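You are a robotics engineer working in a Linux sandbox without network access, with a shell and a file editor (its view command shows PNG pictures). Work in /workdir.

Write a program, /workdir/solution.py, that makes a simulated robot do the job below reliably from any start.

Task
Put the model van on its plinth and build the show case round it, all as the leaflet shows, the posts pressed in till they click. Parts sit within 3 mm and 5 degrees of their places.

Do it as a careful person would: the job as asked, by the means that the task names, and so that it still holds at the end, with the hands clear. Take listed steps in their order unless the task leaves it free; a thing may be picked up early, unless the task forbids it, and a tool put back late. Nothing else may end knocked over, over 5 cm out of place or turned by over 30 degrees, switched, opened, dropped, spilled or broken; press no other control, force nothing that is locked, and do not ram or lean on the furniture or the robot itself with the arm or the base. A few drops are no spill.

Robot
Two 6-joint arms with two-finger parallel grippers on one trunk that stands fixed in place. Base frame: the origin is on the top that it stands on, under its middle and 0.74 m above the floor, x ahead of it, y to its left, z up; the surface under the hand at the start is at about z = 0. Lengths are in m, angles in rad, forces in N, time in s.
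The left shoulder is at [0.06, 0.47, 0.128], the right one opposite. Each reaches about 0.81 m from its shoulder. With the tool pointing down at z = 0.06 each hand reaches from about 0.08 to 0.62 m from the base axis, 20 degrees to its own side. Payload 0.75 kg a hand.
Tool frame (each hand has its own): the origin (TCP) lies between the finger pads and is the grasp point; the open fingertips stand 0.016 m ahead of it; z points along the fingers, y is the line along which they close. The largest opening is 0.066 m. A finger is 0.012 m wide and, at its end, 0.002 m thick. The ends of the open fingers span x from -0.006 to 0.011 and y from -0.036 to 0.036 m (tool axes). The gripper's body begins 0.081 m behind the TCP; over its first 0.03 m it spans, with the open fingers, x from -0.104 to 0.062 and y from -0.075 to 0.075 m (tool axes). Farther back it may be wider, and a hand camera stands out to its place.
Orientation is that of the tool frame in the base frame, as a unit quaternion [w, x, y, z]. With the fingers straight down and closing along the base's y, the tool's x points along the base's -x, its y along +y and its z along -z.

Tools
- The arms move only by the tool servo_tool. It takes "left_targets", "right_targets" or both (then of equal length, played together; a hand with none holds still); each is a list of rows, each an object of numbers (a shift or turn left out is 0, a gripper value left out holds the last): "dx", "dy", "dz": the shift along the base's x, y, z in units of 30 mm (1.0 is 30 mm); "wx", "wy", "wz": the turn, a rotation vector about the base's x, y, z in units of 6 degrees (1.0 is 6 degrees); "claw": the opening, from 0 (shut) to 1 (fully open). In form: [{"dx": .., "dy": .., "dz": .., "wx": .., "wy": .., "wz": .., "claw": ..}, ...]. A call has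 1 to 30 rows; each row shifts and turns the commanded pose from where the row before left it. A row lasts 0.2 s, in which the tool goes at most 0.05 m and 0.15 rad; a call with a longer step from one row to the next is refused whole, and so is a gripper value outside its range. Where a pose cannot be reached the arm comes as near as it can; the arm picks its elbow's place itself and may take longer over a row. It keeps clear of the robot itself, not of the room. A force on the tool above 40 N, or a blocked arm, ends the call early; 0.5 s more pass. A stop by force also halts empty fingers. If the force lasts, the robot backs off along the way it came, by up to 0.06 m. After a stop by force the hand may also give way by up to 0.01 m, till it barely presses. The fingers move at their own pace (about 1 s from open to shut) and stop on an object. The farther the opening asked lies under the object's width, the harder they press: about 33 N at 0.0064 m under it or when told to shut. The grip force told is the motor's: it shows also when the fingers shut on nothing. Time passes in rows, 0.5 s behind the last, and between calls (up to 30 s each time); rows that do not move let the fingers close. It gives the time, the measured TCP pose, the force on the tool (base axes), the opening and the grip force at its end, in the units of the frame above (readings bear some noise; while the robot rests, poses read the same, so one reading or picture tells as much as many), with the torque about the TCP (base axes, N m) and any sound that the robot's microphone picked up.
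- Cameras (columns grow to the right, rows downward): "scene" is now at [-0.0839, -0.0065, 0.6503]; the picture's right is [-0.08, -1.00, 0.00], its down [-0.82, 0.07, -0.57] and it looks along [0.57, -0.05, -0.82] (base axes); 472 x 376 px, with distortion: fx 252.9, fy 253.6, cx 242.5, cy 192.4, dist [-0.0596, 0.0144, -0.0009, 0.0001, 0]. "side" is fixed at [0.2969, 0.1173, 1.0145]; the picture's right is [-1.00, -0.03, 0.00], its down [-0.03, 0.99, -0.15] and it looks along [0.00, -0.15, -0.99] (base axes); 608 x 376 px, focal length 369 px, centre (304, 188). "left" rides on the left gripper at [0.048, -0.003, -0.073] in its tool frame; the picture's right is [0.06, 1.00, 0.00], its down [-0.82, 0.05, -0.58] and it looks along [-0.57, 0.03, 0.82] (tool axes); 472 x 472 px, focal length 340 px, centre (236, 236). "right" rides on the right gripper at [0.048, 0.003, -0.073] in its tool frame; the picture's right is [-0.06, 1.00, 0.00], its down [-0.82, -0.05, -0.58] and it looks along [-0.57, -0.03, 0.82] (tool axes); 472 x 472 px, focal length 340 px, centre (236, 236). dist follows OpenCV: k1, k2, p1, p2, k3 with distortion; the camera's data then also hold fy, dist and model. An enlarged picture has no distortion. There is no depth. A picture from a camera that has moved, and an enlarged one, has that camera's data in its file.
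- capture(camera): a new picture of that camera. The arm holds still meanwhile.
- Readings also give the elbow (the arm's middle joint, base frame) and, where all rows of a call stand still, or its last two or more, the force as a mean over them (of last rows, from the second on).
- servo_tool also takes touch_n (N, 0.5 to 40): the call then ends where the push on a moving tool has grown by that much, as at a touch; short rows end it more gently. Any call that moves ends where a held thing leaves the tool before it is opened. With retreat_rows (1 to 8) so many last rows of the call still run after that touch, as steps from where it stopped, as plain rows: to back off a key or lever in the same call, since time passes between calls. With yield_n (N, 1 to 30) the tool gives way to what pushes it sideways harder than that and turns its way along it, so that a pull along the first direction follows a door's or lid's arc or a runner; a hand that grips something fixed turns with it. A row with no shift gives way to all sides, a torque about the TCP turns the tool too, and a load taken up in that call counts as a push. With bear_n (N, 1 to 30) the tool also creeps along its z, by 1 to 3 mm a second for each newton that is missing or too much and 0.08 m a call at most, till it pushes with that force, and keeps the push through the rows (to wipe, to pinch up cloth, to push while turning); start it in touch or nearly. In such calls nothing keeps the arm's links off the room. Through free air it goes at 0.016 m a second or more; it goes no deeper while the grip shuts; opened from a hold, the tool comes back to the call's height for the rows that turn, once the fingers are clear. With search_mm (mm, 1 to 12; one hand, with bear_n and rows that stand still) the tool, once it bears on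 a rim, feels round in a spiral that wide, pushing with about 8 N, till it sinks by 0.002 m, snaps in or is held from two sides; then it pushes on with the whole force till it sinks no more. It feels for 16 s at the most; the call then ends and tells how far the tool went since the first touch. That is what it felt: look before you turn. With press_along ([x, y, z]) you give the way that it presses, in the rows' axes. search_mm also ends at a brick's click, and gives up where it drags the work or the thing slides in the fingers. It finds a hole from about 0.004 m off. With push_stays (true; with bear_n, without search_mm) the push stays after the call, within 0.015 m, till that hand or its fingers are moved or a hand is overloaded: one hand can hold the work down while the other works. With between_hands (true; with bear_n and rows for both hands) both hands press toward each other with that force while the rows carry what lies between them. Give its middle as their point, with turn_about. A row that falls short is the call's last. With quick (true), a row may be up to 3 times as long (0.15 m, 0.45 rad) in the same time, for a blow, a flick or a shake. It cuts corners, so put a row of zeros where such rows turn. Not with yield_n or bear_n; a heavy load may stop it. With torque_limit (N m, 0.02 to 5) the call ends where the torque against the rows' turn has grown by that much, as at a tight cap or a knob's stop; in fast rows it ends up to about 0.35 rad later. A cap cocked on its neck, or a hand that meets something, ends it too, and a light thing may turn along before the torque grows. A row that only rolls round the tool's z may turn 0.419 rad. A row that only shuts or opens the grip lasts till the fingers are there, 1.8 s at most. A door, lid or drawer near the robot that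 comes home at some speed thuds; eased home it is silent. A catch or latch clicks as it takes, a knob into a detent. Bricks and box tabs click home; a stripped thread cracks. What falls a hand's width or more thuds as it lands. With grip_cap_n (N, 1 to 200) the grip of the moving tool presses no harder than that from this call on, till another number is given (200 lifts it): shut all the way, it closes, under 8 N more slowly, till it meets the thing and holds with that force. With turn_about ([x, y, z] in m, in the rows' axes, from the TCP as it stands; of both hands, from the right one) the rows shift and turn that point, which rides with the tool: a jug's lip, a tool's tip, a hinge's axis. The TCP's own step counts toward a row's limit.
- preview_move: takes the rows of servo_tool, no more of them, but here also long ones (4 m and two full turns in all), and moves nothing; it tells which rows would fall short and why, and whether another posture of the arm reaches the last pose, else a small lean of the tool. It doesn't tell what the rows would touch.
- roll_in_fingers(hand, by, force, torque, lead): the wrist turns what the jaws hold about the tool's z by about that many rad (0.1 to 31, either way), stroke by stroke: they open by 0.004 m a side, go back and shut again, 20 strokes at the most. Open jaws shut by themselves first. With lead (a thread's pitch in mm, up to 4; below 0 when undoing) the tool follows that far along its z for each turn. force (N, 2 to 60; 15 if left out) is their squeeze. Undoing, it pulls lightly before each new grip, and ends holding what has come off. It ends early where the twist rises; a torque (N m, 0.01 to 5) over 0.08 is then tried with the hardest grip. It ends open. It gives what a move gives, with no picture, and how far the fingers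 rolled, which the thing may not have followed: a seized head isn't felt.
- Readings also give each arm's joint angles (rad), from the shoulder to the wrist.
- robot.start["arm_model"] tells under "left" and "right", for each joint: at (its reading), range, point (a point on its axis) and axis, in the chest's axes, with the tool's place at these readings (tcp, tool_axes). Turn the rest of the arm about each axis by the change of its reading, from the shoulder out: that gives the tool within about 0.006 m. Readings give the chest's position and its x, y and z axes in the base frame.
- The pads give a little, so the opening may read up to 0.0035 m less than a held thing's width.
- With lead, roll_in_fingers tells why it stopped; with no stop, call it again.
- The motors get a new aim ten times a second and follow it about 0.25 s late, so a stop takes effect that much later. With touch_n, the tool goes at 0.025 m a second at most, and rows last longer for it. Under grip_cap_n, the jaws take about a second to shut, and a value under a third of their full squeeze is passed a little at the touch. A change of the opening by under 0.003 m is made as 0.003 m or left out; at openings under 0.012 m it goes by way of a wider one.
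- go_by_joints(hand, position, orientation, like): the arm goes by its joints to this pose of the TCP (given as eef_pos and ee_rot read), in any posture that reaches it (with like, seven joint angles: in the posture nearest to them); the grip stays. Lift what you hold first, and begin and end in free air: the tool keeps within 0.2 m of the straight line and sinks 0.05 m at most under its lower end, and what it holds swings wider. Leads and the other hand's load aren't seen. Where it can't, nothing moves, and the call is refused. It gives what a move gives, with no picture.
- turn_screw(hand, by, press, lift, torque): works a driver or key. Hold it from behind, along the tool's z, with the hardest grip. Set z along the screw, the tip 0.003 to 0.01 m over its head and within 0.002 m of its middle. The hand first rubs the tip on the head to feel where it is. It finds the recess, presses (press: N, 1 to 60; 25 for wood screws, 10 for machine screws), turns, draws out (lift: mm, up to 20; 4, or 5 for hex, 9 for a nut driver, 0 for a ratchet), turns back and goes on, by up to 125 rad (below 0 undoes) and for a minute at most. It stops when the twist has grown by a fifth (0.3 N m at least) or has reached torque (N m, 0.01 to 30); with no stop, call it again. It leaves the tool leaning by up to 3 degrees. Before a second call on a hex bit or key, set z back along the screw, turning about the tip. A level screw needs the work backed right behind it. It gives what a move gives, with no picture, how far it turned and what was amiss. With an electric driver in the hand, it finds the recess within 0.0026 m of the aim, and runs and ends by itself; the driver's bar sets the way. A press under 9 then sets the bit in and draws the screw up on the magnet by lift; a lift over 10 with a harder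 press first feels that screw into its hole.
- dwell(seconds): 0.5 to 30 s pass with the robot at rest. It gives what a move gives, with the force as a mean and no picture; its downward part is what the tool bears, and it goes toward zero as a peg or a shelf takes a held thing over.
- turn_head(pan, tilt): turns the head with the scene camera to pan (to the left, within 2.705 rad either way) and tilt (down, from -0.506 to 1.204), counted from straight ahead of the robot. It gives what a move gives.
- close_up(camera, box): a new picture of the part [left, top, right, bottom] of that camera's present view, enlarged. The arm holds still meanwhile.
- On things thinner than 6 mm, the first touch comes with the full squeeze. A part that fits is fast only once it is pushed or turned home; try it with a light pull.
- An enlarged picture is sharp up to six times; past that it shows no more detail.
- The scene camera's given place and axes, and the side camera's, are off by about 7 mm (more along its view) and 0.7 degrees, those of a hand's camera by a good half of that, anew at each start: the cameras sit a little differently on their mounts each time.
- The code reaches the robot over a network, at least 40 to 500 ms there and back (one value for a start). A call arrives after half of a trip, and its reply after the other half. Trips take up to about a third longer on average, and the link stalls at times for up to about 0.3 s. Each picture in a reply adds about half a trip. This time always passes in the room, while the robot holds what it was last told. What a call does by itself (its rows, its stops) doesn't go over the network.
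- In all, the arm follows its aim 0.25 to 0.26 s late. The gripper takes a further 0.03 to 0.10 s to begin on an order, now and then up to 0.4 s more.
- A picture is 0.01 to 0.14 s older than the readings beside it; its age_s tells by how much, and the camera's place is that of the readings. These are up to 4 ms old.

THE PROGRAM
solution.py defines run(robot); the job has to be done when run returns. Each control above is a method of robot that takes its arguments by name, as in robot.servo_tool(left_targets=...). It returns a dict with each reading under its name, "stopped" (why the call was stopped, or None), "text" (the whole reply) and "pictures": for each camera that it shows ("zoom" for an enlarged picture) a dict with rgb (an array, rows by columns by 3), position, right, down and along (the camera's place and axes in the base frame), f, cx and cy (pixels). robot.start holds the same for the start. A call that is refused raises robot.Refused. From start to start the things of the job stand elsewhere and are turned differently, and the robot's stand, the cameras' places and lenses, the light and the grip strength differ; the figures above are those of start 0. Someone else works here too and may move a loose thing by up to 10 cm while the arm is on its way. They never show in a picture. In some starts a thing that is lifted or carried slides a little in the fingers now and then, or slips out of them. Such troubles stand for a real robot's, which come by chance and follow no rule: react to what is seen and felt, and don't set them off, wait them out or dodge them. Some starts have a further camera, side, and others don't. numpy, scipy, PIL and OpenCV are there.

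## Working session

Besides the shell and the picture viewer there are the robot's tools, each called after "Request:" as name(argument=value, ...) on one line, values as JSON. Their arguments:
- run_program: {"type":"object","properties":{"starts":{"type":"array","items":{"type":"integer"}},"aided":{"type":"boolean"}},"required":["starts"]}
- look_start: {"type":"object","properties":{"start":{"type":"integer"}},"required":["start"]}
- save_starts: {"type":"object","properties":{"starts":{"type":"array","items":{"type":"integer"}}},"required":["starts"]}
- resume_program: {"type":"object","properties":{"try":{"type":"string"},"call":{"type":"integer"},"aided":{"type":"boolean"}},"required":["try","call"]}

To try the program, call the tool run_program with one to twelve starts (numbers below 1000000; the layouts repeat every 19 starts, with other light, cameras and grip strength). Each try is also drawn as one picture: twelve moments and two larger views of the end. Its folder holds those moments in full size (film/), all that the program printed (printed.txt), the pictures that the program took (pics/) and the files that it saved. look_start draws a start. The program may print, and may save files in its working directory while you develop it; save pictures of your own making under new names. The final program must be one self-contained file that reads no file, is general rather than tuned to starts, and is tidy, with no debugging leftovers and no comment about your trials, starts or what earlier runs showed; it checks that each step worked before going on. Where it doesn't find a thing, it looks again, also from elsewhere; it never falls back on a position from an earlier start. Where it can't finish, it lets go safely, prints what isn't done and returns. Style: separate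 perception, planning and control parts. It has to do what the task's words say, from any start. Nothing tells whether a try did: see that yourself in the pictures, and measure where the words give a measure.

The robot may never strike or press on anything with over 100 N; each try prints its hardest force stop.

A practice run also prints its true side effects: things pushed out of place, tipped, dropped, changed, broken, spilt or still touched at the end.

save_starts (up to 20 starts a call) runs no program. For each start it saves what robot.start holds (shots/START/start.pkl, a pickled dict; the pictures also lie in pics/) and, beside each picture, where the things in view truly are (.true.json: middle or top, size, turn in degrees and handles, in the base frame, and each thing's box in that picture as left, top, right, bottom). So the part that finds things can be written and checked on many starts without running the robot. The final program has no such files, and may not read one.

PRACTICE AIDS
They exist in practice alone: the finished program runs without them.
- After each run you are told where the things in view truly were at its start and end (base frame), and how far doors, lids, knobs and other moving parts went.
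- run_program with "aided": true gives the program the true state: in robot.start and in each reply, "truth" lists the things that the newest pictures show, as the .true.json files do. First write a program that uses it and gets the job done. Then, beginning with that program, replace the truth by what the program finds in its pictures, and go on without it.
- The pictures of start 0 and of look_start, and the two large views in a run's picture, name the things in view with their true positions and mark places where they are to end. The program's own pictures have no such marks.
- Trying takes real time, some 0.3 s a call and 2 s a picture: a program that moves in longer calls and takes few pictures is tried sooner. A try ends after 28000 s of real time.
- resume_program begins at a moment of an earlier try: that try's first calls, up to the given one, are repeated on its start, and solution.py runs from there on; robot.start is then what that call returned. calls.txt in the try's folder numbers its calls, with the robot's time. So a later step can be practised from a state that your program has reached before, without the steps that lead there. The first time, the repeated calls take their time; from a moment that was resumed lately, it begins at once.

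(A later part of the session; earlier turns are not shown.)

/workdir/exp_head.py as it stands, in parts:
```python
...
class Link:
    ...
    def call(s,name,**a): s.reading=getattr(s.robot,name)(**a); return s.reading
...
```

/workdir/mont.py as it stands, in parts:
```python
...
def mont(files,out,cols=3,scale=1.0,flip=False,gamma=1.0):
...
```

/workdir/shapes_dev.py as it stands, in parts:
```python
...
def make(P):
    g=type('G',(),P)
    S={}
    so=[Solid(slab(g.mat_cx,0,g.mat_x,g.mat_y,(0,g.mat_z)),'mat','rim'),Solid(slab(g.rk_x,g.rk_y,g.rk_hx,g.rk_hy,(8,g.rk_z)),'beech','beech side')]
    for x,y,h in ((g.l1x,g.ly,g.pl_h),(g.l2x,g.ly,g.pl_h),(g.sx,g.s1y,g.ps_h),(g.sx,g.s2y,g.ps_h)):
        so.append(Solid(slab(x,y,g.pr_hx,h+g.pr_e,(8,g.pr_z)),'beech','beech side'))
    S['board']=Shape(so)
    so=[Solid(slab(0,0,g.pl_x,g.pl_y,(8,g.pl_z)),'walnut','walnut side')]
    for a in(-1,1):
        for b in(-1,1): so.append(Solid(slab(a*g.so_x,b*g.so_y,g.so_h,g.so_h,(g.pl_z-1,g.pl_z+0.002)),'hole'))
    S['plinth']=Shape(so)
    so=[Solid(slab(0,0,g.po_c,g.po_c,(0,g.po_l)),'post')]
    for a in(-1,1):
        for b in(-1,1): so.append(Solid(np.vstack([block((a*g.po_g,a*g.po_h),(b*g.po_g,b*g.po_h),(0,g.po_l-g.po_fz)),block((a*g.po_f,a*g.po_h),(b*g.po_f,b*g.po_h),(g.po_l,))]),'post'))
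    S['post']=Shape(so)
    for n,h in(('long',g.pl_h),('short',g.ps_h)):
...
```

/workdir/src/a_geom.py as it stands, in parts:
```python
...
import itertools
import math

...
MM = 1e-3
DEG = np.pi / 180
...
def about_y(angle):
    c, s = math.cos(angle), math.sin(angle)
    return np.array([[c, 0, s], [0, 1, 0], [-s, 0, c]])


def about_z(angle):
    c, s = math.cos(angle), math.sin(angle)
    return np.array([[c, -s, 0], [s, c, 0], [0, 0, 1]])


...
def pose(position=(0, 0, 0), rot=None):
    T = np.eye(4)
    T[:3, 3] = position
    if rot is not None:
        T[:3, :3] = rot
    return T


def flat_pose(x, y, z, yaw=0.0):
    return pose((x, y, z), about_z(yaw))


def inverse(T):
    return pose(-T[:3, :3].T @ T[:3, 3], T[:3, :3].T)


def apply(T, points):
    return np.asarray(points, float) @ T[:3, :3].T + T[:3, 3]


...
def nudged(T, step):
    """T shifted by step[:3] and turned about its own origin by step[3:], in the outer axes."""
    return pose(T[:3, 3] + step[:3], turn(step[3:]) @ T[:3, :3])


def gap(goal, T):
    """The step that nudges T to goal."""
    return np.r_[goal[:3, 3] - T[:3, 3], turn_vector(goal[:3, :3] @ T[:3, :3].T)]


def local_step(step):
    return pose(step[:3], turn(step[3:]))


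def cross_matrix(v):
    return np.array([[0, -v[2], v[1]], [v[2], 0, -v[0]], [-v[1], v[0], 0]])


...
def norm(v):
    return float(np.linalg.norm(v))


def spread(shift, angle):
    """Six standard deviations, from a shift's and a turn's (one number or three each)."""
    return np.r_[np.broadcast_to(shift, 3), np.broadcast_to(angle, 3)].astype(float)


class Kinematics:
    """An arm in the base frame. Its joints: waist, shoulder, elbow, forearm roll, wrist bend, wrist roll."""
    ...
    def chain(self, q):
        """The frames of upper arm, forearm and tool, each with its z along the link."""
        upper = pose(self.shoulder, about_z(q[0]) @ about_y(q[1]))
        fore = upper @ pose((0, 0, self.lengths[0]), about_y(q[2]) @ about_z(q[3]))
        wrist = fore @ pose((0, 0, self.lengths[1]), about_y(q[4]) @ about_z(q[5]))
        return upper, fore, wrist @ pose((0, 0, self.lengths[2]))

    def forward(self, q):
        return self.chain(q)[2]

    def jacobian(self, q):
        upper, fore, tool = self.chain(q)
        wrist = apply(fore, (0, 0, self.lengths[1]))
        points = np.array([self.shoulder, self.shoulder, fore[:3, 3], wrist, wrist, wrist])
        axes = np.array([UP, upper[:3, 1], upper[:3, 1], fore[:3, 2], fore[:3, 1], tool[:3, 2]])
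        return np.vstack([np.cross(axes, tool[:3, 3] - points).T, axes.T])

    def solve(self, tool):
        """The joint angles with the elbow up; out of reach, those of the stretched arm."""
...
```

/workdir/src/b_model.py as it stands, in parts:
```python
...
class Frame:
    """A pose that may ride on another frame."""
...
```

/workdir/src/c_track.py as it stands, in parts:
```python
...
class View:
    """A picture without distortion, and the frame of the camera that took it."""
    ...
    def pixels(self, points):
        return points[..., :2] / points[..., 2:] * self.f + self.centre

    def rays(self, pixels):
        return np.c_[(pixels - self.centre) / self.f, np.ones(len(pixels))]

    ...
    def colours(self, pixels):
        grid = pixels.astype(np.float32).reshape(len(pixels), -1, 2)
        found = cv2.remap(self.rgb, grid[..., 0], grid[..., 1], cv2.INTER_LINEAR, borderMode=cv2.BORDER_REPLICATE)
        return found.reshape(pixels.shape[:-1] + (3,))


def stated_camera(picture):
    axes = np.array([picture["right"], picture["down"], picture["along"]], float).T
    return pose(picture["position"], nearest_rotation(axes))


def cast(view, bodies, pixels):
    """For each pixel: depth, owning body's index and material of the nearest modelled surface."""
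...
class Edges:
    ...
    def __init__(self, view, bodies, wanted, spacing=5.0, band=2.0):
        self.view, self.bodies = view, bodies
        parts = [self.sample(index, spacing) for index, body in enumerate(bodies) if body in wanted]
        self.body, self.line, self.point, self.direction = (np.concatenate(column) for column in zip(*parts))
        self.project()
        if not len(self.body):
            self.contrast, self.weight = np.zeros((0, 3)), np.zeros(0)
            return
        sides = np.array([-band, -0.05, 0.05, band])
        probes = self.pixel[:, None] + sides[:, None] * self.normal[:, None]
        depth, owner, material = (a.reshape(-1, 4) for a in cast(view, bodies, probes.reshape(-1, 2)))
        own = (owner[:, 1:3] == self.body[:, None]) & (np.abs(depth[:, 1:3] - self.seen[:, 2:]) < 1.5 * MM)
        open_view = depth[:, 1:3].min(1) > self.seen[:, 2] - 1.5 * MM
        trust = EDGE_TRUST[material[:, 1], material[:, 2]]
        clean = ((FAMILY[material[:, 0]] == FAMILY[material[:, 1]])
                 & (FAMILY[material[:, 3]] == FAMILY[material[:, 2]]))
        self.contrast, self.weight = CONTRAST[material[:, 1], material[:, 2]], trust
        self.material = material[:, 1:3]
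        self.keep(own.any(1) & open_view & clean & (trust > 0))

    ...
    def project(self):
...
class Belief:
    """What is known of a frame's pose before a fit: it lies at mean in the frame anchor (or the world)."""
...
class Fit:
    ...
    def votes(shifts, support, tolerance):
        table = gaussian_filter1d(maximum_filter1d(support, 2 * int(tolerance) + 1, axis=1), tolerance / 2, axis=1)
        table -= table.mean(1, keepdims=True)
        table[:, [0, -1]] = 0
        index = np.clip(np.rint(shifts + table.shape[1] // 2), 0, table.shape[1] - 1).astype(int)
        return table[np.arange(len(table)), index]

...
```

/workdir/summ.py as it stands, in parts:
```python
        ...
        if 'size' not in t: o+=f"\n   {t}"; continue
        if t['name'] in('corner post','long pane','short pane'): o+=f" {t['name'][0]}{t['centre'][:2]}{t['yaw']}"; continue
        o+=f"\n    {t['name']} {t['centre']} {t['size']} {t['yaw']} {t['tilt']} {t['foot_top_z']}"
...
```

```bash
cd /workdir && python - <<'E'
import pickle,numpy as np
np.set_printoptions(precision=1,suppress=True,linewidth=200)
D=pickle.load(open('runs/010_start1/D.pkl','rb'))
for k in range(9):
    E=np.array([d[2] for d in D[12*k:12*k+12]]); print(D[12*k][0],'x',E[:,0],'y',E[:,1]); print('  z',E[:,2],E[-1,3:])
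E
tail -n 8 runs/010_start1/o.txt | cut -c1-400
```

```text
0 x [-0.  -0.3  0.2 -0.2 -0.2  0.4  0.5  0.2  0.1  0.   0.4  0.2] y [ 0.4  0.6 -0.2  0.5  0.7 -0.7 -0.5 -0.1  0.1  0.2 -0.3 -0.4]
  z [-20.9 -18.  -15.7 -15.3 -13.9 -10.1  -9.3  -8.8  -8.   -7.7  -4.8  -3.4] [-4.2 -1.4  0. ]
0 x [-3.  -1.5  1.2  0.3  0.8  0.8  0.7 -0.1 -0.2 -1.4 -1.3 -0.5] y [ 0.8 -1.7 -0.1  0.6  0.6 -0.3  0.  -0.1 -0.1  0.3 -0.  -1.8]
  z [ 1.1  5.5  5.6  5.2  6.3  9.6  9.3  9.1  8.9  8.3 10.5 17. ] [-1.8  4.   3.2]
0 x [ 1.7 -1.   0.4  0.9  0.4 -0.6 -1.6 -0.3  0.7  0.4  0.4  1.1] y [-2.5 -2.  -2.  -0.9 -0.3  0.5  0.9  0.9  0.1  0.5  0.6 -0.2]
  z [-9.8 -7.9 -6.8 -6.8 -6.9 -7.  -7.1 -4.1 -1.3 -1.3 -0.1  1.8] [ 6. 12. -2.]
1 x [-1.8  1.5  0.1 -0.3  0.4  0.3 -0.9  0.2 -0.6 -0.1 -0.3  0.6] y [ 1.6  0.9 -0.1 -0.1 -0.1  0.4 -0.9  0.8 -0.4 -1.   0.  -0.1]
  z [-21.5 -13.5 -12.1 -10.1  -7.9  -7.5  -6.1  -4.9  -3.1  -0.8  -0.6   3. ] [-11.3  -0.    5.7]
1 x [-4.9  1.5  1.6 -1.4  0.5  0.4 -0.3  1.8 -1.1  0.1 -0.2 -0.5] y [ 1.5  0.4  0.2  0.2 -0.9 -0.3  0.8  0.7 -1.   0.1  0.6  0.1]
  z [-7.1  0.2  1.3 -2.1  5.2  5.   2.6  6.3  7.2  6.9  6.7  8.8] [2.2 1.8 0.9]
1 x [ 1.5  1.5  0.1  0.5 -0.4  0.   0.1 -0.3  0.2  0.3 -0.4 -0.9] y [-1.6 -0.3  0.4 -0.  -0.6  0.1  0.7 -0.4 -0.5  0.4 -0.  -0.4]
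  z [-12.2 -11.  -11.7  -9.6  -8.4  -7.5  -7.5  -6.1  -3.8  -3.5  -0.9   0.3] [-2. 10. -2.]
2 x [-1.1 -0.4  0.2  0.1 -0.1  0.3  0.1  1.1  1.2 -0.3 -0.7 -0.9] y [ 3.1  2.  -0.2 -0.1  0.4  0.2 -0.2 -1.4 -1.2 -0.   0.6  1. ]
  z [-21.7 -19.2 -14.2 -12.3 -11.4 -11.1  -7.4  -6.   -5.2  -3.2  -3.1  -0.8] [-5.7 -0.  -8.5]
2 x [-0.7 -1.4 -0.8  2.7 -0.3 -0.8  1.  -0.5  0.  -0.3 -1.   0.1] y [-1.1 -0.8 -2.1  0.8  0.4 -0.3  0.9  0.5  1.5 -1.2 -2.3 -0.1]
  z [ 4.6  4.6  6.7  4.4  3.5  4.3  5.7  5.7  5.9 12.5 13.6 12.7] [ 8.5 12.6 -2.5]
2 x [ 2.1 -0.1  0.7  0.6 -0.1 -0.1 -1.1 -0.7 -0.1 -0.1  0.1 -0.3] y [-2.2 -0.8 -1.9 -2.2 -0.7  0.8  1.3  0.6  0.3  0.2  0.1  0.5]
  z [-9.6 -7.5 -6.8 -6.9 -7.  -7.5 -7.8 -4.1 -1.9 -1.7  0.4  2.1] [  8.  16. -14.]
2 11 [ -0.3   0.5   2.1   8.   16.  -14. ]
1.6 .............
1.8 .............
1.9 .............
2.0 .............
2.1 .............
2.18 xx.....xxxxxx
left hand would fall short: row 8 (row 8: joint 5 at its end (1 is at the shoulder); short by 0.008 m and 0.122 rad; no clear posture reaches the last pose from here; it does with the tool turned by [0.017, -0.244, -0.087] rad about the base axes) left hand would fall short: row 8 (row 8: joint 5 at its end (1 is at the shoulder); short by 0.008 m and 0.122 rad; no clear posture reaches the last p
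```

```bash
cd /workdir && cat > rect.py <<'E'
exec(open('calib.py').read())
L=pickle.load(open('runs/008_start0/log.pkl','rb')); cams=pickle.load(open('cams2.pkl','rb'))
o=[]
for i in(1,13,14,32):
    v=View(L[i]['pic'],Frame(cams['sc'] if i<7 else cams[i][1])); s=4.5
    xs,ys=np.meshgrid(65-np.arange(int(130*s))/s,100-np.arange(int(200*s))/s,indexing='ij')
    px=v.pixels(apply(inverse(v.camera.T),np.stack([xs,ys,0*xs+28],-1)*MM)); im=v.colours(px)[:,:,::-1]; im=(255*(im/255)**0.7).astype(np.uint8).copy()
    f=lambda x,y:(int(round((100-y)*s)),int(round((65-x)*s)))
    for a in(-1,1):
        for b in(-1,1):
            cv2.rectangle(im,f(a*45-7,b*80-7),f(a*45+7,b*80+7),(0,255,0),1); cv2.rectangle(im,f(a*16,b*35-7),f(a*25,b*35+7),(0,255,255),1)
    o.append(im)
mont(o,'pics/m.png',2)
E
python rect.py; python - <<'E'
import pickle
for n in range(0,19,3):
    s=pickle.load(open(f'/workdir/shots/{n}/start.pkl','rb')); print(n,{k:(p['rgb'].shape[:2],p['f'],p['cx'],'dist' in p) for k,p in s['pictures'].items()})
E
```

```text
0 {'scene': ((376, 472), 252.9, 242.5, True), 'right': ((472, 472), 339.5, 236.0, False), 'left': ((472, 472), 339.5, 236.0, False), 'side': ((376, 608), 369.4, 304.0, False)}
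3 {'scene': ((376, 472), 213.0, 242.5, True), 'right': ((472, 472), 339.5, 236.0, False), 'left': ((472, 472), 339.5, 236.0, False), 'side': ((376, 608), 516.5, 304.0, False)}
6 {'scene': ((376, 472), 260.6, 242.5, True), 'right': ((472, 472), 339.5, 236.0, False), 'left': ((472, 472), 339.5, 236.0, False), 'side': ((376, 608), 516.5, 304.0, False)}
9 {'scene': ((376, 472), 227.4, 242.5, True), 'right': ((472, 472), 339.5, 236.0, False), 'left': ((472, 472), 339.5, 236.0, False), 'side': ((376, 608), 516.5, 304.0, False)}
12 {'scene': ((376, 472), 212.8, 242.5, True), 'right': ((472, 472), 339.5, 236.0, False), 'left': ((472, 472), 339.5, 236.0, False), 'side': ((376, 608), 516.5, 304.0, False)}
15 {'scene': ((376, 472), 220.0, 242.5, True), 'right': ((472, 472), 339.5, 236.0, False), 'left': ((472, 472), 339.5, 236.0, False), 'side': ((376, 608), 338.5, 304.0, False)}
18 {'scene': ((376, 472), 238.8, 242.5, True), 'right': ((472, 472), 339.5, 236.0, False), 'left': ((472, 472), 339.5, 236.0, False), 'side': ((376, 608), 516.5, 304.0, False)}
```

View /workdir/pics/m.png

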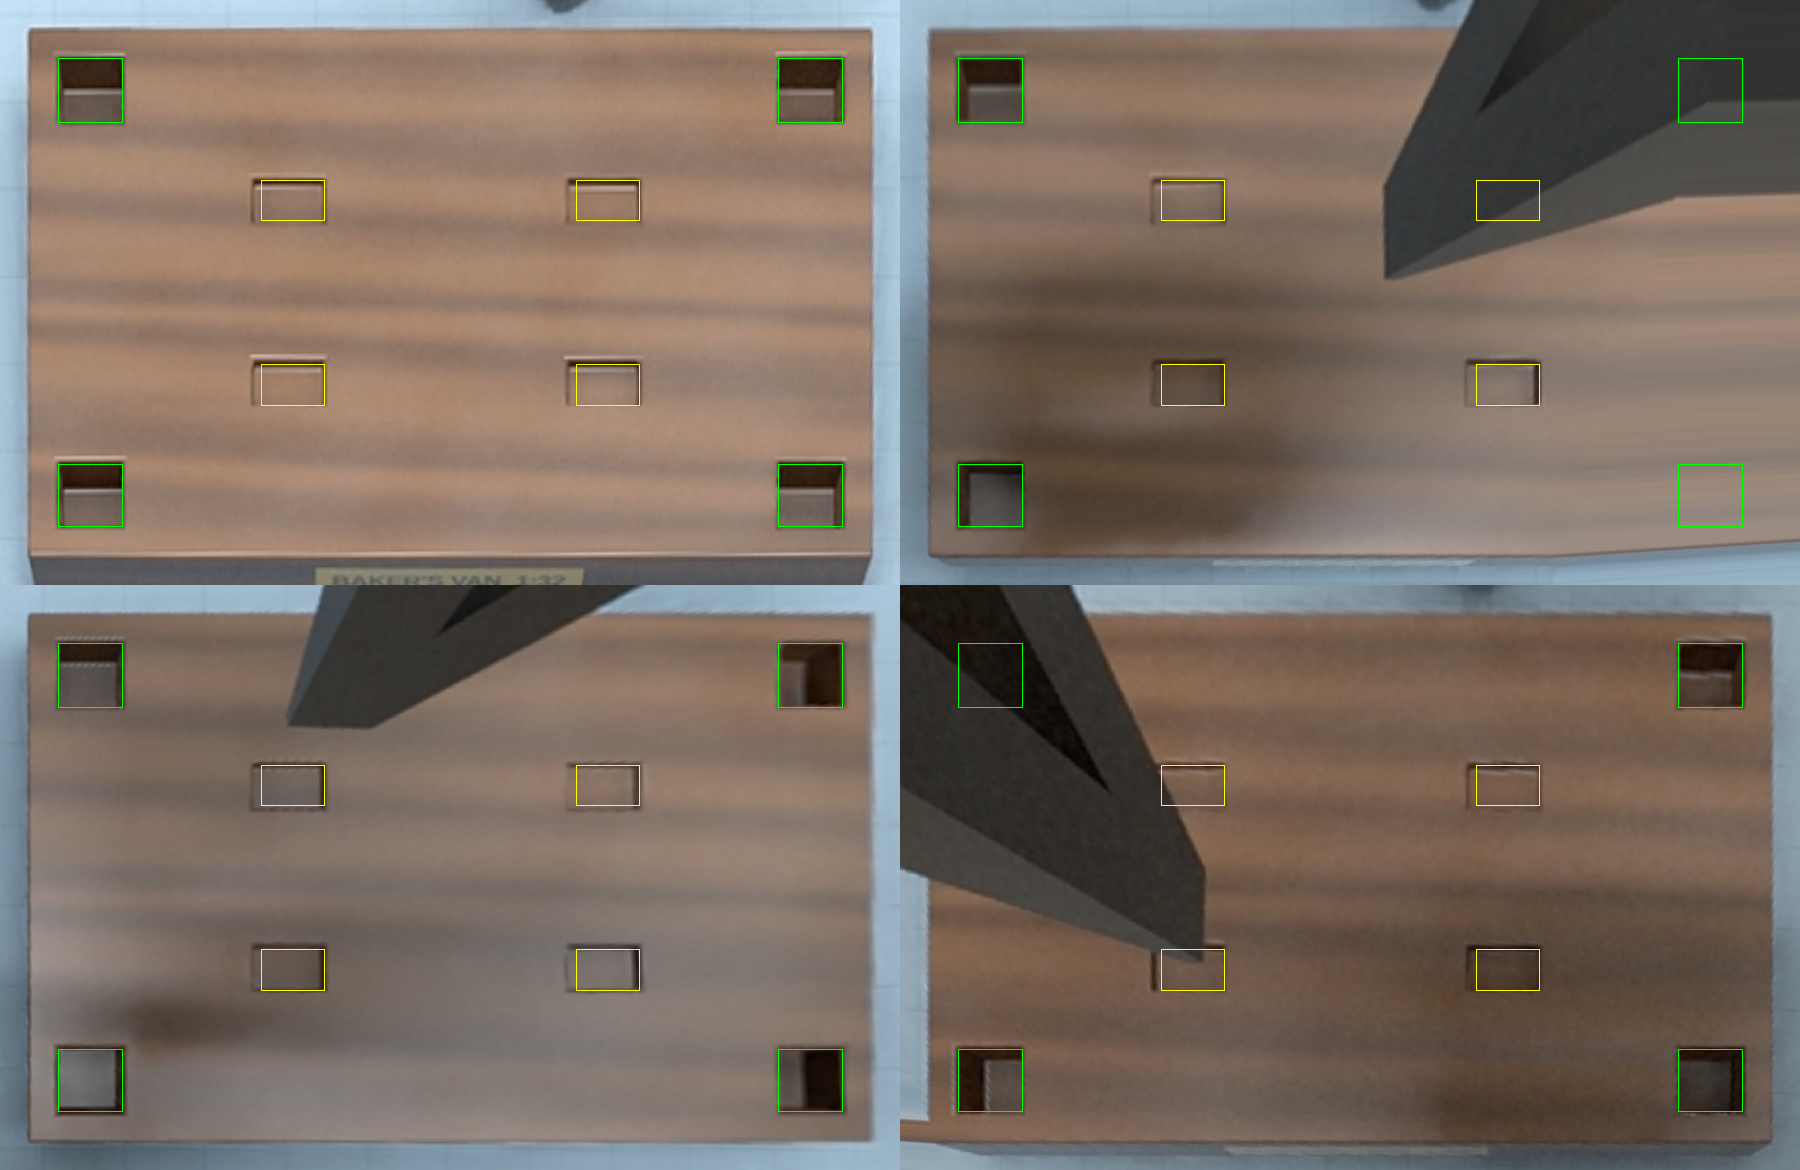

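```bash
cd /workdir && cat > src/b_model.py <<'E'


# ======================================================================================
# Models
# ======================================================================================

MATERIALS = {
    "room": (190, 165, 125), "mat": (150, 185, 220), "rim": (70, 55, 35), "paper": (215, 215, 210),
    "walnut": (112, 78, 58), "walnut side": (55, 45, 42), "hole": (45, 30, 22),
    "beech": (205, 168, 115), "beech side": (115, 92, 55), "post": (24, 27, 32), "finger": (48, 46, 43),
    "frame": (52, 62, 62), "teal": (32, 105, 100), "cream": (225, 217, 203), "tyre": (22, 22, 24),
    "hub": (160, 175, 190), "brass": (140, 98, 18), "glass": (120, 145, 150), "hidden": (0, 0, 0),
}
MATERIAL = {name: k for k, name in enumerate(MATERIALS)}
COLOURS = np.array(list(MATERIALS.values()), float)


def edge_tables():
    """For each pair of materials: the direction of the change in colour, and how far to trust it."""
    change = COLOURS[None] - COLOURS[:, None]
    grey = change.mean(2, keepdims=True)
    contrast = grey + 2.5 * (change - grey)
    contrast /= np.linalg.norm(contrast, axis=2, keepdims=True) + 1e-9
    trust = (np.linalg.norm(change, axis=2) > 45).astype(float)
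    for first, second, value in (
            ("room", "beech", 0), ("room", "beech side", 0), ("room", "cream", 0), ("paper", "mat", 0),
            ("walnut side", "mat", 0.15), ("beech side", "mat", 0.15), ("walnut side", "walnut", 0),
            ("rim", "room", 0.1), ("hole", "walnut", 0.3), ("frame", "post", 0), ("frame", "tyre", 0),
            ("frame", "walnut", 0.3), ("glass", "mat", 0), ("hidden", None, 0)):
        rows, columns = MATERIAL[first], slice(None) if second is None else MATERIAL[second]
        trust[rows, columns] = trust[columns, rows] = value
    return contrast, trust


CONTRAST, EDGE_TRUST = edge_tables()


class Solid:
    """A convex solid round some corners (mm); side is the material of the faces that don't look up."""

    def __init__(self, corners, material, side=None, traced=True):
        self.corners = np.asarray(corners, float) * MM
        hull = ConvexHull(self.corners)
        planes, face = np.unique(np.round(hull.equations, 6) + 0.0, axis=0, return_inverse=True)
        self.normals, self.offsets = planes[:, :3], -planes[:, 3]
        self.materials = np.where(self.normals[:, 2] > 0.5, MATERIAL[material], MATERIAL[side or material])
        pairs = {tuple(sorted(np.delete(simplex, k))) for i, simplex in enumerate(hull.simplices) for k in range(3)
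                 if face[i] != face[hull.neighbors[i, k]]}
        self.lines = self.corners[np.array(sorted(pairs))] if traced and material != "hidden" else np.zeros((0, 2, 3))


class Shape:
    """Solids for looking at, lines to trace besides their edges, and eight-cornered blocks to keep clear of."""

    def __init__(self, solids, bulk=None, lines=()):
        self.solids = solids
        self.lines = np.concatenate([solid.lines for solid in solids] + [np.reshape(lines, (-1, 2, 3)) * MM])
        self.bulk = np.array([solid.corners for solid in solids]) if bulk is None else np.array(bulk, float) * MM
        corners = self.bulk.reshape(-1, 3)
        self.middle = (corners.min(0) + corners.max(0)) / 2


class Frame:
    """A pose that may ride on another frame."""

    def __init__(self, T, parent=None):
        self.parent, self.local = parent, np.array(T)

    @property
    def T(self):
        return self.local if self.parent is None else self.parent.T @ self.local

    @T.setter
    def T(self, T):
        self.local = T if self.parent is None else inverse(self.parent.T) @ T

    def rides_on(self, frame):
        return self is frame or (self.parent is not None and self.parent.rides_on(frame))

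    def attach(self, parent):
        T, self.parent = self.T, parent
        self.T = T


class Body(Frame):
    def __init__(self, name, shape, T, parent=None):
        super().__init__(T, parent)
        self.name, self.shape = name, shape

    def bulk(self, T=None):
        return apply(self.T if T is None else T, self.shape.bulk)

    def corners(self, T=None):
        return self.bulk(T).reshape(-1, 3)

    def middle(self):
        return apply(self.T, self.shape.middle)


def block(xs, ys, zs):
    return np.array(list(itertools.product(xs, ys, zs)), float)


def slab(x, y, half_x, half_y, zs):
    return block((x - half_x, x + half_x), (y - half_y, y + half_y), zs)


def rounded(half_x, rear, front, z, radius):
    """The corners of a level rectangle with rounded corners."""
    return [(side * (half_x - a), y, z) for side in (-1, 1)
            for a, b in ((0, radius), (0.3 * radius, 0.3 * radius), (radius, 0)) for y in (rear + b, front - b)]


def circle(radius, count):
    return [(radius * math.cos(a), radius * math.sin(a)) for a in np.arange(count) * 2 * np.pi / count]


# The kit's measures, in millimetres.
MAT_TOP, PLINTH_TOP, RACK_FLOOR, SOCKET_FLOOR, CASE_TOP = 8, 28, 9, 17, 89
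SOCKETS = ((45, -80), (-45, -80), (45, 80), (-45, 80))
POST_RACK = ((90, 161), (90, 211), (90, 261), (90, 311))
LONG_RACKS, SHORT_RACKS = ((30, -236), (115, -236)), ((-58, -178), (-58, -300))
LONG_HALF, SHORT_HALF, PANE_HEIGHT, POST_HEIGHT = 75.4, 40.4, 60.4, 72


def board_shape():
    racks = [slab(90, 236, 13.95, 91.9, (MAT_TOP, 19))]
    racks += [slab(x, y, 8.92, half + 6.45, (MAT_TOP, 21))
              for places, half in ((LONG_RACKS, LONG_HALF), (SHORT_RACKS, SHORT_HALF)) for x, y in places]
    return Shape([Solid(slab(20, 0, 144.8, 369.7, (0, MAT_TOP)), "mat", "rim")]
                 + [Solid(rack, "beech", "beech side") for rack in racks])


def plinth_shape():
    body = slab(0, 0, 58.9, 93.9, (MAT_TOP, PLINTH_TOP))
    holes = [Solid(slab(x, y, 7.55, 7.55, (PLINTH_TOP - 1, PLINTH_TOP + 0.002)), "hole") for x, y in SOCKETS]
    return Shape([Solid(body, "walnut", "walnut side")] + holes, [body])


def leaflet_shape():
    sheet = [(x + behind, y, z) for x, z in ((0, 1), (190, 264)) for y in (-210, 210) for behind in (0, 2)]
    return Shape([Solid(sheet, "paper")])


def post_shape():
    """A core with four ribs; the grooves between them widen at the top."""
    ribs = [np.vstack([block((2 * a, 6.88 * a), (2 * b, 6.88 * b), (0, POST_HEIGHT - 4)),
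                       block((3.25 * a, 6.88 * a), (3.25 * b, 6.88 * b), (POST_HEIGHT,))])
            for a in (-1, 1) for b in (-1, 1)]
    return Shape([Solid(corners, "post") for corners in [slab(0, 0, 3.25, 3.25, (0, POST_HEIGHT))] + ribs],
                 [slab(0, 0, 7, 7, (0, POST_HEIGHT))])


def pane_shape(half):
    bars = (((-half, half), (0, 4.2)), ((-half, half), (PANE_HEIGHT - 4.2, PANE_HEIGHT)),
            ((-half, 4.2 - half), (0, PANE_HEIGHT)), ((half - 4.2, half), (0, PANE_HEIGHT)))
    return Shape([Solid(block((-1.47, 1.47), ys, zs), "frame") for ys, zs in bars],
                 [slab(0, 0, 1.5, half, (0, PANE_HEIGHT))])


def lid_shape():
    frame = slab(0, 0, 56.1, 91.1, (0, 9.5))
    knob = [(x, y, z) for radius, z in ((7.5, 9.5), (9.2, 27), (8.7, 29.5)) for x, y in circle(radius, 16)]
    return Shape([Solid(frame, "walnut", "walnut side"), Solid(slab(0, 0, 36.6, 71.6, (8.5, 9.502)), "glass"),
                  Solid(knob, "brass")], [frame, slab(0, 0, 9, 9, (9.5, 30))])


def van_shape():
    """The van with its bonnet toward y and its origin on the ground between the wheels."""
    body = rounded(22.9, -59.2, 57.7, 7.7, 2) + rounded(22.9, -59.2, 57.7, 23.3, 2) + rounded(22.9, -59.2, 49.2, 28, 2)
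    cabin = rounded(21.5, -58.4, 28.1, 28, 3) + rounded(21.5, -55.6, 20.1, 44.4, 3) + rounded(19.4, -53.5, 18, 46.5, 3)
    screen = [(x, y - inset, z) for x in (-17.6, 17.6) for y, z in ((28.12, 28), (21.24, 42.1)) for inset in (0, 1)]
    solids = [Solid(body, "teal"), Solid(cabin, "cream"), Solid(screen, "tyre")]
    solids += [Solid(slab(0, y, 21, 2, (7, 12)), "hidden") for y in (-60, 59)]
    for side in (-1, 1):
        window = ((-5.1, 29.5), (22.4, 29.5), (-5.1, 41.5), (16.6, 41.5))
        solids.append(Solid([(side * x, y, z) for x in (20.5, 21.51) for y, z in window], "tyre"))
        for axle in (-35.1, 35.1):
            for radius, xs, material in ((9.1, (17, 23.95), "tyre"), (6.3, (23, 23.96), "hub")):
                solids.append(Solid([(side * x, axle + y, 9.3 + z) for x in xs for y, z in circle(radius, 12)], material))
    return Shape(solids, [block((-24, 24), (-62, 60), (0, 28)), block((-21.5, 21.5), (-58, 28), (28, 47))])


def finger_shape(side):
    """A finger in the hand's frame, with the hand shut."""
    tip = np.array([(7.9, 0, 14.4), (-2.04, 0, 14.4), (7.9, 1.7, 14.4), (-2.04, 1.7, 14.4)]) * (1, side, 1)
    base = np.array([(31.5, 6.6, -50), (-25.65, 6.6, -50), (20.35, 30.8, -50), (-14.5, 30.8, -50)]) * (1, side, 1)
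    slant = base - tip
    return Shape([Solid(np.vstack([tip, tip + 1.27 * slant]), "finger", traced=False)],
                 lines=[tip[:2], (tip[1], tip[1] + 0.6 * slant[1]), (tip[2], tip[2] + 0.4 * slant[2])])


def hidden_shape(*blocks):
    return Shape([Solid(corners, "hidden") for corners in blocks])


BOARD, PLINTH, LEAFLET = board_shape(), plinth_shape(), leaflet_shape()
FINGERS = {side: finger_shape(side) for side in (-1, 1)}
PALM = hidden_shape(block((-35, 35), (-75, 75), (-115, -81)), block((-104, -30), (-28, 28), (-135, -81)),
                    block((30, 62), (-22, 22), (-115, -78)), block((-40, 35), (-40, 40), (-235, -115)))
UPPER_ARM, FOREARM = hidden_shape(slab(-10, 0, 55, 45, (0, 330))), hidden_shape(slab(0, 0, 32, 42, (-30, 320)))


class Kind(NamedTuple):
    """A kind of part. It is gripped across its x, or at any of turns equal steps round its z."""
    name: str
    shape: Shape
    colours: tuple      # the materials to find it by, the most telling first
    likeness: int       # how many turns round z leave it the same
    turns: int
    width: float        # between the pads
    opening: float      # of the fingers round it
    grip_height: float
    grip_offsets: tuple
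    depth: float        # how far it sinks into its place


VAN = Kind("van", van_shape(), ("teal", "cream"), 1, 2, 45 * MM, 62 * MM, 30 * MM, (-5 * MM,), 2 * MM)
POST = Kind("post", post_shape(), ("post",), 4, 4, 14 * MM, 32 * MM, 62 * MM, (0,), 11 * MM)
LONG_PANE = Kind("long pane", pane_shape(LONG_HALF), ("frame",), 2, 2, 3 * MM, 20 * MM, 56 * MM, (0,), 61 * MM)
SHORT_PANE = Kind("short pane", pane_shape(SHORT_HALF), ("frame",), 2, 2, 3 * MM, 20 * MM, 56 * MM,
                  (0, -15 * MM, 15 * MM), 61 * MM)
LID = Kind("lid", lid_shape(), ("walnut", "brass"), 2, 24, 18 * MM, 40 * MM, 28 * MM, (0,), 4 * MM)


class Part(Body):
    def __init__(self, kind, T):
        super().__init__(kind.name, kind.shape, T)
        self.kind, self.installed = kind, False


def spot(x, y, z, yaw=0.0):
    return flat_pose(x * MM, y * MM, z * MM, yaw)


# The leaflet's steps: what goes where.
STEPS = ([(VAN, spot(0, 1, PLINTH_TOP - 2))]
         + [(POST, spot(x, y, SOCKET_FLOOR)) for x, y in SOCKETS]
         + [(LONG_PANE, spot(45, 0, PLINTH_TOP))]
         + [(SHORT_PANE, spot(0, y, PLINTH_TOP, 90 * DEG)) for y in (80, -80)]
         + [(LONG_PANE, spot(-45, 0, PLINTH_TOP)), (LID, spot(0, 0, CASE_TOP - 4))])


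class Bench:
    """What is believed to be where."""

    def __init__(self):
        self.board, self.plinth = Body("board", BOARD, pose()), Body("plinth", PLINTH, pose())
        self.fixtures = [self.board, self.plinth]
        self.parts = [Part(kind, spot(x, y, RACK_FLOOR)) for kind, places in (
            (POST, POST_RACK), (LONG_PANE, LONG_RACKS), (SHORT_PANE, SHORT_RACKS)) for x, y in places]

    def bodies(self):
        return self.fixtures + self.parts

    def floor(self, point):
        """The height of the plinth, the mat or the table under a point."""
        for corners in (self.plinth.corners(), self.board.bulk()[0]):
            if (point[:2] > corners.min(0)[:2]).all() and (point[:2] < corners.max(0)[:2]).all():
                return corners[:, 2].max()
        return 0.0
E
sed -i 's/^import math$/import math\nfrom typing import NamedTuple/' src/a_geom.py
python - <<'E'
s=open('/workdir/src/c_track.py').read()
s=s.replace('''        clean = ((FAMILY[material[:, 0]] == FAMILY[material[:, 1]])
                 & (FAMILY[material[:, 3]] == FAMILY[material[:, 2]]))
''','''        clean = (material[:, 0] == material[:, 1]) & (material[:, 3] == material[:, 2])
''').replace("        self.material = material[:, 1:3]\n","")
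if not s.startswith('\n\n'): s='\n'+s
open('/workdir/src/c_track.py','w').write(s)
E
cat > src/d_see.py <<'E'


# ======================================================================================
# Perception: finding things, and where the hands truly are
# ======================================================================================

class Trouble(Exception):
    """A step didn't work out as it should."""


class Calibration:
    """Learns from looks how an arm's true hand lies off its readings (a Kalman filter).

    The state: the base's pose, the joints' offsets, their sag, the hand's offset, and the joints' play,
    which is forgotten as the arm moves on.
    """

    PLAY = 0.15 * DEG

    def __init__(self, kinematics):
        self.kinematics, self.base, self.last = kinematics, pose(), np.zeros(6)
        self.state = np.zeros((5, 6))
        self.covariance = np.diag(np.r_[spread(9 * MM, 0.8 * DEG), [2.5 * DEG] * 6, [1.5 * DEG] * 6,
                                        spread(3 * MM, 0.7 * DEG), [self.PLAY] * 6] ** 2)

    def weight_shares(self, q):
        """Roughly how much of the arm's weight each joint bears."""
        lever = self.kinematics.jacobian(q)[2]
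        return lever / np.array([1, 0.6, 0.4, 0.4, 0.4, 1])

    def move_on(self, q):
        kept = np.exp(-np.abs(q - self.last) / 0.25 - np.abs(q - self.last).max() / 0.5)
        fading = np.r_[np.ones(24), kept]
        self.state[4] *= kept
        self.covariance *= np.outer(fading, fading)
        self.covariance[24:, 24:] += np.diag((1.02 - kept ** 2) * self.PLAY ** 2)
        self.last = q

    def offsets(self, q):
        return self.state[1] + self.state[2] * self.weight_shares(q) + self.state[4]

    def origin(self):
        return nudged(self.base, self.state[0])

    def hand(self, q):
        return self.origin() @ self.kinematics.forward(q + self.offsets(q)) @ local_step(self.state[3])

    def joints(self, hand):
        """The readings at which the hand truly has this pose."""
        true = self.kinematics.solve(inverse(self.origin()) @ hand @ inverse(local_step(self.state[3])))
        return true - self.offsets(true - self.state[1])

    def slopes(self, q):
        origin, hand = self.origin(), self.hand(q)
        by_base = np.eye(6)
        by_base[:3, 3:] = -cross_matrix(hand[:3, 3] - origin[:3, 3])
        by_joints = np.kron(np.eye(2), origin[:3, :3]) @ self.kinematics.jacobian(q + self.offsets(q))
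        return np.hstack([by_base, by_joints, by_joints * self.weight_shares(q),
                          np.kron(np.eye(2), hand[:3, :3]), by_joints])

    def doubt(self, q):
        slopes = self.slopes(q)
        return slopes @ self.covariance @ slopes.T + np.diag(spread(0.15 * MM, 0.05 * DEG) ** 2)

    def learn(self, q, hand, uncertainty):
        """Takes in the outcome of a fit that began from doubt(q)."""
        before = self.doubt(q)
        gain = self.covariance @ self.slopes(q).T @ np.linalg.inv(before)
        for _ in range(2):
            self.state += (gain @ gap(hand, self.hand(q))).reshape(5, 6)
        self.covariance -= gain @ (before - uncertainty) @ gain.T


class Hand(Frame):
    """An arm as the model sees it: the hand's true pose, and all that rides on it."""

    def __init__(self, link, side):
        super().__init__(pose())
        self.link, self.side = link, side
        start = link.robot.start
        self.kinematics = Kinematics(start["arm_model"][side], np.array(start["chest position"]))
        self.calibration = Calibration(self.kinematics)
        self.camera = Frame(inverse(self.read_pose()) @ stated_camera(start["pictures"][side]), self)
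        self.fingers = [Body("finger", FINGERS[k], pose(), self) for k in (-1, 1)]
        self.palm = Body("palm", PALM, pose(), self)
        self.links = [Body("arm", shape, pose()) for shape in (UPPER_ARM, FOREARM)]

    def read(self, name):
        return self.link.reading[f"{self.side}_{name}"]

    def read_pose(self):
        w, x, y, z = self.read("ee_rot")
        return pose(self.read("eef_pos"), Rotation.from_quat([x, y, z, w]).as_matrix())

    def joints(self):
        return self.kinematics.solve(self.read_pose())

    def update(self):
        q = self.joints()
        self.T = self.calibration.hand(q)
        for body, T in zip(self.links, self.kinematics.chain(q + self.calibration.offsets(q))):
            body.T = self.calibration.origin() @ T
        for finger, k in zip(self.fingers, (-1, 1)):
            finger.local = pose((0, k * (self.read("opening") / 2 - 0.07 * MM), 0))
        return self

    def belief(self):
        self.calibration.move_on(self.joints())
        return Belief(self.update(), self.calibration.doubt(self.joints()))

    def bodies(self):
        return self.fingers + [self.palm] + self.links


def likeness(rgb, material):
    """How like a material each pixel looks, from 0 to 1, in light or shade."""
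    difference = np.log(rgb + 15) - np.log(COLOURS[MATERIAL[material]] + 15).astype(np.float32)
    brightness = difference.mean(-1)
    tint = ((difference - brightness[..., None]) ** 2).sum(-1)
    return np.exp(-0.5 * (tint / TINT_SPREAD.get(material, 0.16) ** 2 + (brightness / 0.55) ** 2) ** 2)


TINT_SPREAD = {"teal": 0.4, "brass": 0.5, "walnut": 0.25, "mat": 0.2}


def pixel_grid(left, top, width, height):
    return np.stack(np.meshgrid(left + np.arange(width), top + np.arange(height)), -1).reshape(-1, 2).astype(float)


def point_at_height(view, pixel, z):
    camera = view.camera.T
    ray = camera[:3, :3] @ view.rays(np.array([pixel], float))[0]
    return camera[:3, 3] + ray * (z - camera[2, 3]) / ray[2]


def best_overlay(view, bodies, votes):
    """Slides the picture of the bodies over the votes for each material: the best score and shift in pixels."""
    outline = view.project(np.vstack([body.corners() for body in bodies]))
    corner, size = np.floor(outline.min(0)).astype(int), np.ceil(np.ptp(outline, axis=0)).astype(int) + 1
    reach, step = int(size.max() / 3), max(1, int(size.max() / 90))
    labels = cast(view, bodies, corner + step * pixel_grid(0, 0, *(size // step)))[2].reshape(size[::-1] // step)
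    span = (size + 2 * reach) // step
    window = (corner - reach + step * pixel_grid(0, 0, *span)).astype(np.float32).reshape(span[1], span[0], 2)
    scores = sum(cv2.matchTemplate(cv2.remap(vote, window[..., 0], window[..., 1], cv2.INTER_NEAREST),
                                   np.float32(labels == MATERIAL[material]), cv2.TM_CCORR)
                 for material, vote in votes.items())
    _, score, _, best = cv2.minMaxLoc(scores)
    return score * step ** 2, step * np.array(best) - reach


def overlay_poses(view, body, riders, votes, seed, stances, floor):
    """Each stance of the body, put where its picture best overlays the votes near the seed pixel."""
    found = []
    for rot in stances:
        lowest = (body.shape.bulk @ rot[2]).min()
        middle = rot @ body.shape.middle
        pixel = np.array(seed, float)
        z = floor(point_at_height(view, pixel, MAT_TOP * MM + middle[2] - lowest)) + middle[2] - lowest
        body.T = pose(point_at_height(view, pixel, z) - middle, rot)
        score, shift = best_overlay(view, [body] + riders, votes)
        found.append((score, pose(point_at_height(view, pixel + shift, z) - middle, rot)))
    return found


def stances_of(kind):
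    """The ways in which a part may rest."""
    lying = about_y(90 * DEG)
    rests = {POST.name: (lying,), LONG_PANE.name: (lying,), SHORT_PANE.name: (lying,)}.get(kind.name, (np.eye(3),))
    whole = 360 if kind.likeness == 1 else 180
    return [about_z(yaw * DEG) @ rest for rest in rests for yaw in range(0, whole, 12)]


class Observer:
    """Takes the pictures and keeps the bench and the hands true to them."""

    def __init__(self, link, bench, hands):
        self.link, self.bench, self.hands = link, bench, hands
        self.cameras = {"scene": Frame(pose()), **{hand.side: hand.camera for hand in hands}}
        self.wide = {name: View(link.robot.start["pictures"][name], camera) for name, camera in self.cameras.items()}
        self.gain = np.ones(3, np.float32)

    def bodies(self):
        return self.bench.bodies() + [body for hand in self.hands for body in hand.bodies()]

    def picture(self, name, points=None, margin=10 * MM):
        """The camera's whole view, or an enlarged one round some points."""
        wide = self.wide[name]
        low, size = np.zeros(2), wide.size
        if points is not None:
            seen = apply(inverse(wide.camera.T), points)
            pixels = wide.pixels(seen)
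            extent = np.ptp(pixels, axis=0) + 2 * margin * wide.f / seen[:, 2].min()
            size = np.ceil(wide.size * np.clip((extent / wide.size).max(), 1 / 6, 1))
            low = np.round(np.clip((pixels.min(0) + pixels.max(0) - size) / 2, 0, wide.size - size))
        return self.link.call("close_up", camera=name, box=[int(v) for v in (*low, *(low + size))])["pictures"]["zoom"]

    def view(self, name, points=None, margin=10 * MM):
        return View(self.picture(name, points, margin), self.cameras[name])

    def find_fingers(self, hand, views):
        """Sets the hand's camera straight by the fingers; views pairs each picture with its opening."""
        mount = Frame(hand.camera.local)
        cameras, fingers = [], []
        for k, (picture, opening) in enumerate(views):
            apart = pose((k, 0, 0))
            cameras.append(View(picture, Frame(apart, mount)))
            fingers.append([Body("finger", FINGERS[s], pose((0, s * (opening / 2 - 0.07 * MM), 0))) for s in (-1, 1)])
        raise NotImplementedError
E
echo
```

```text
(no output)
```

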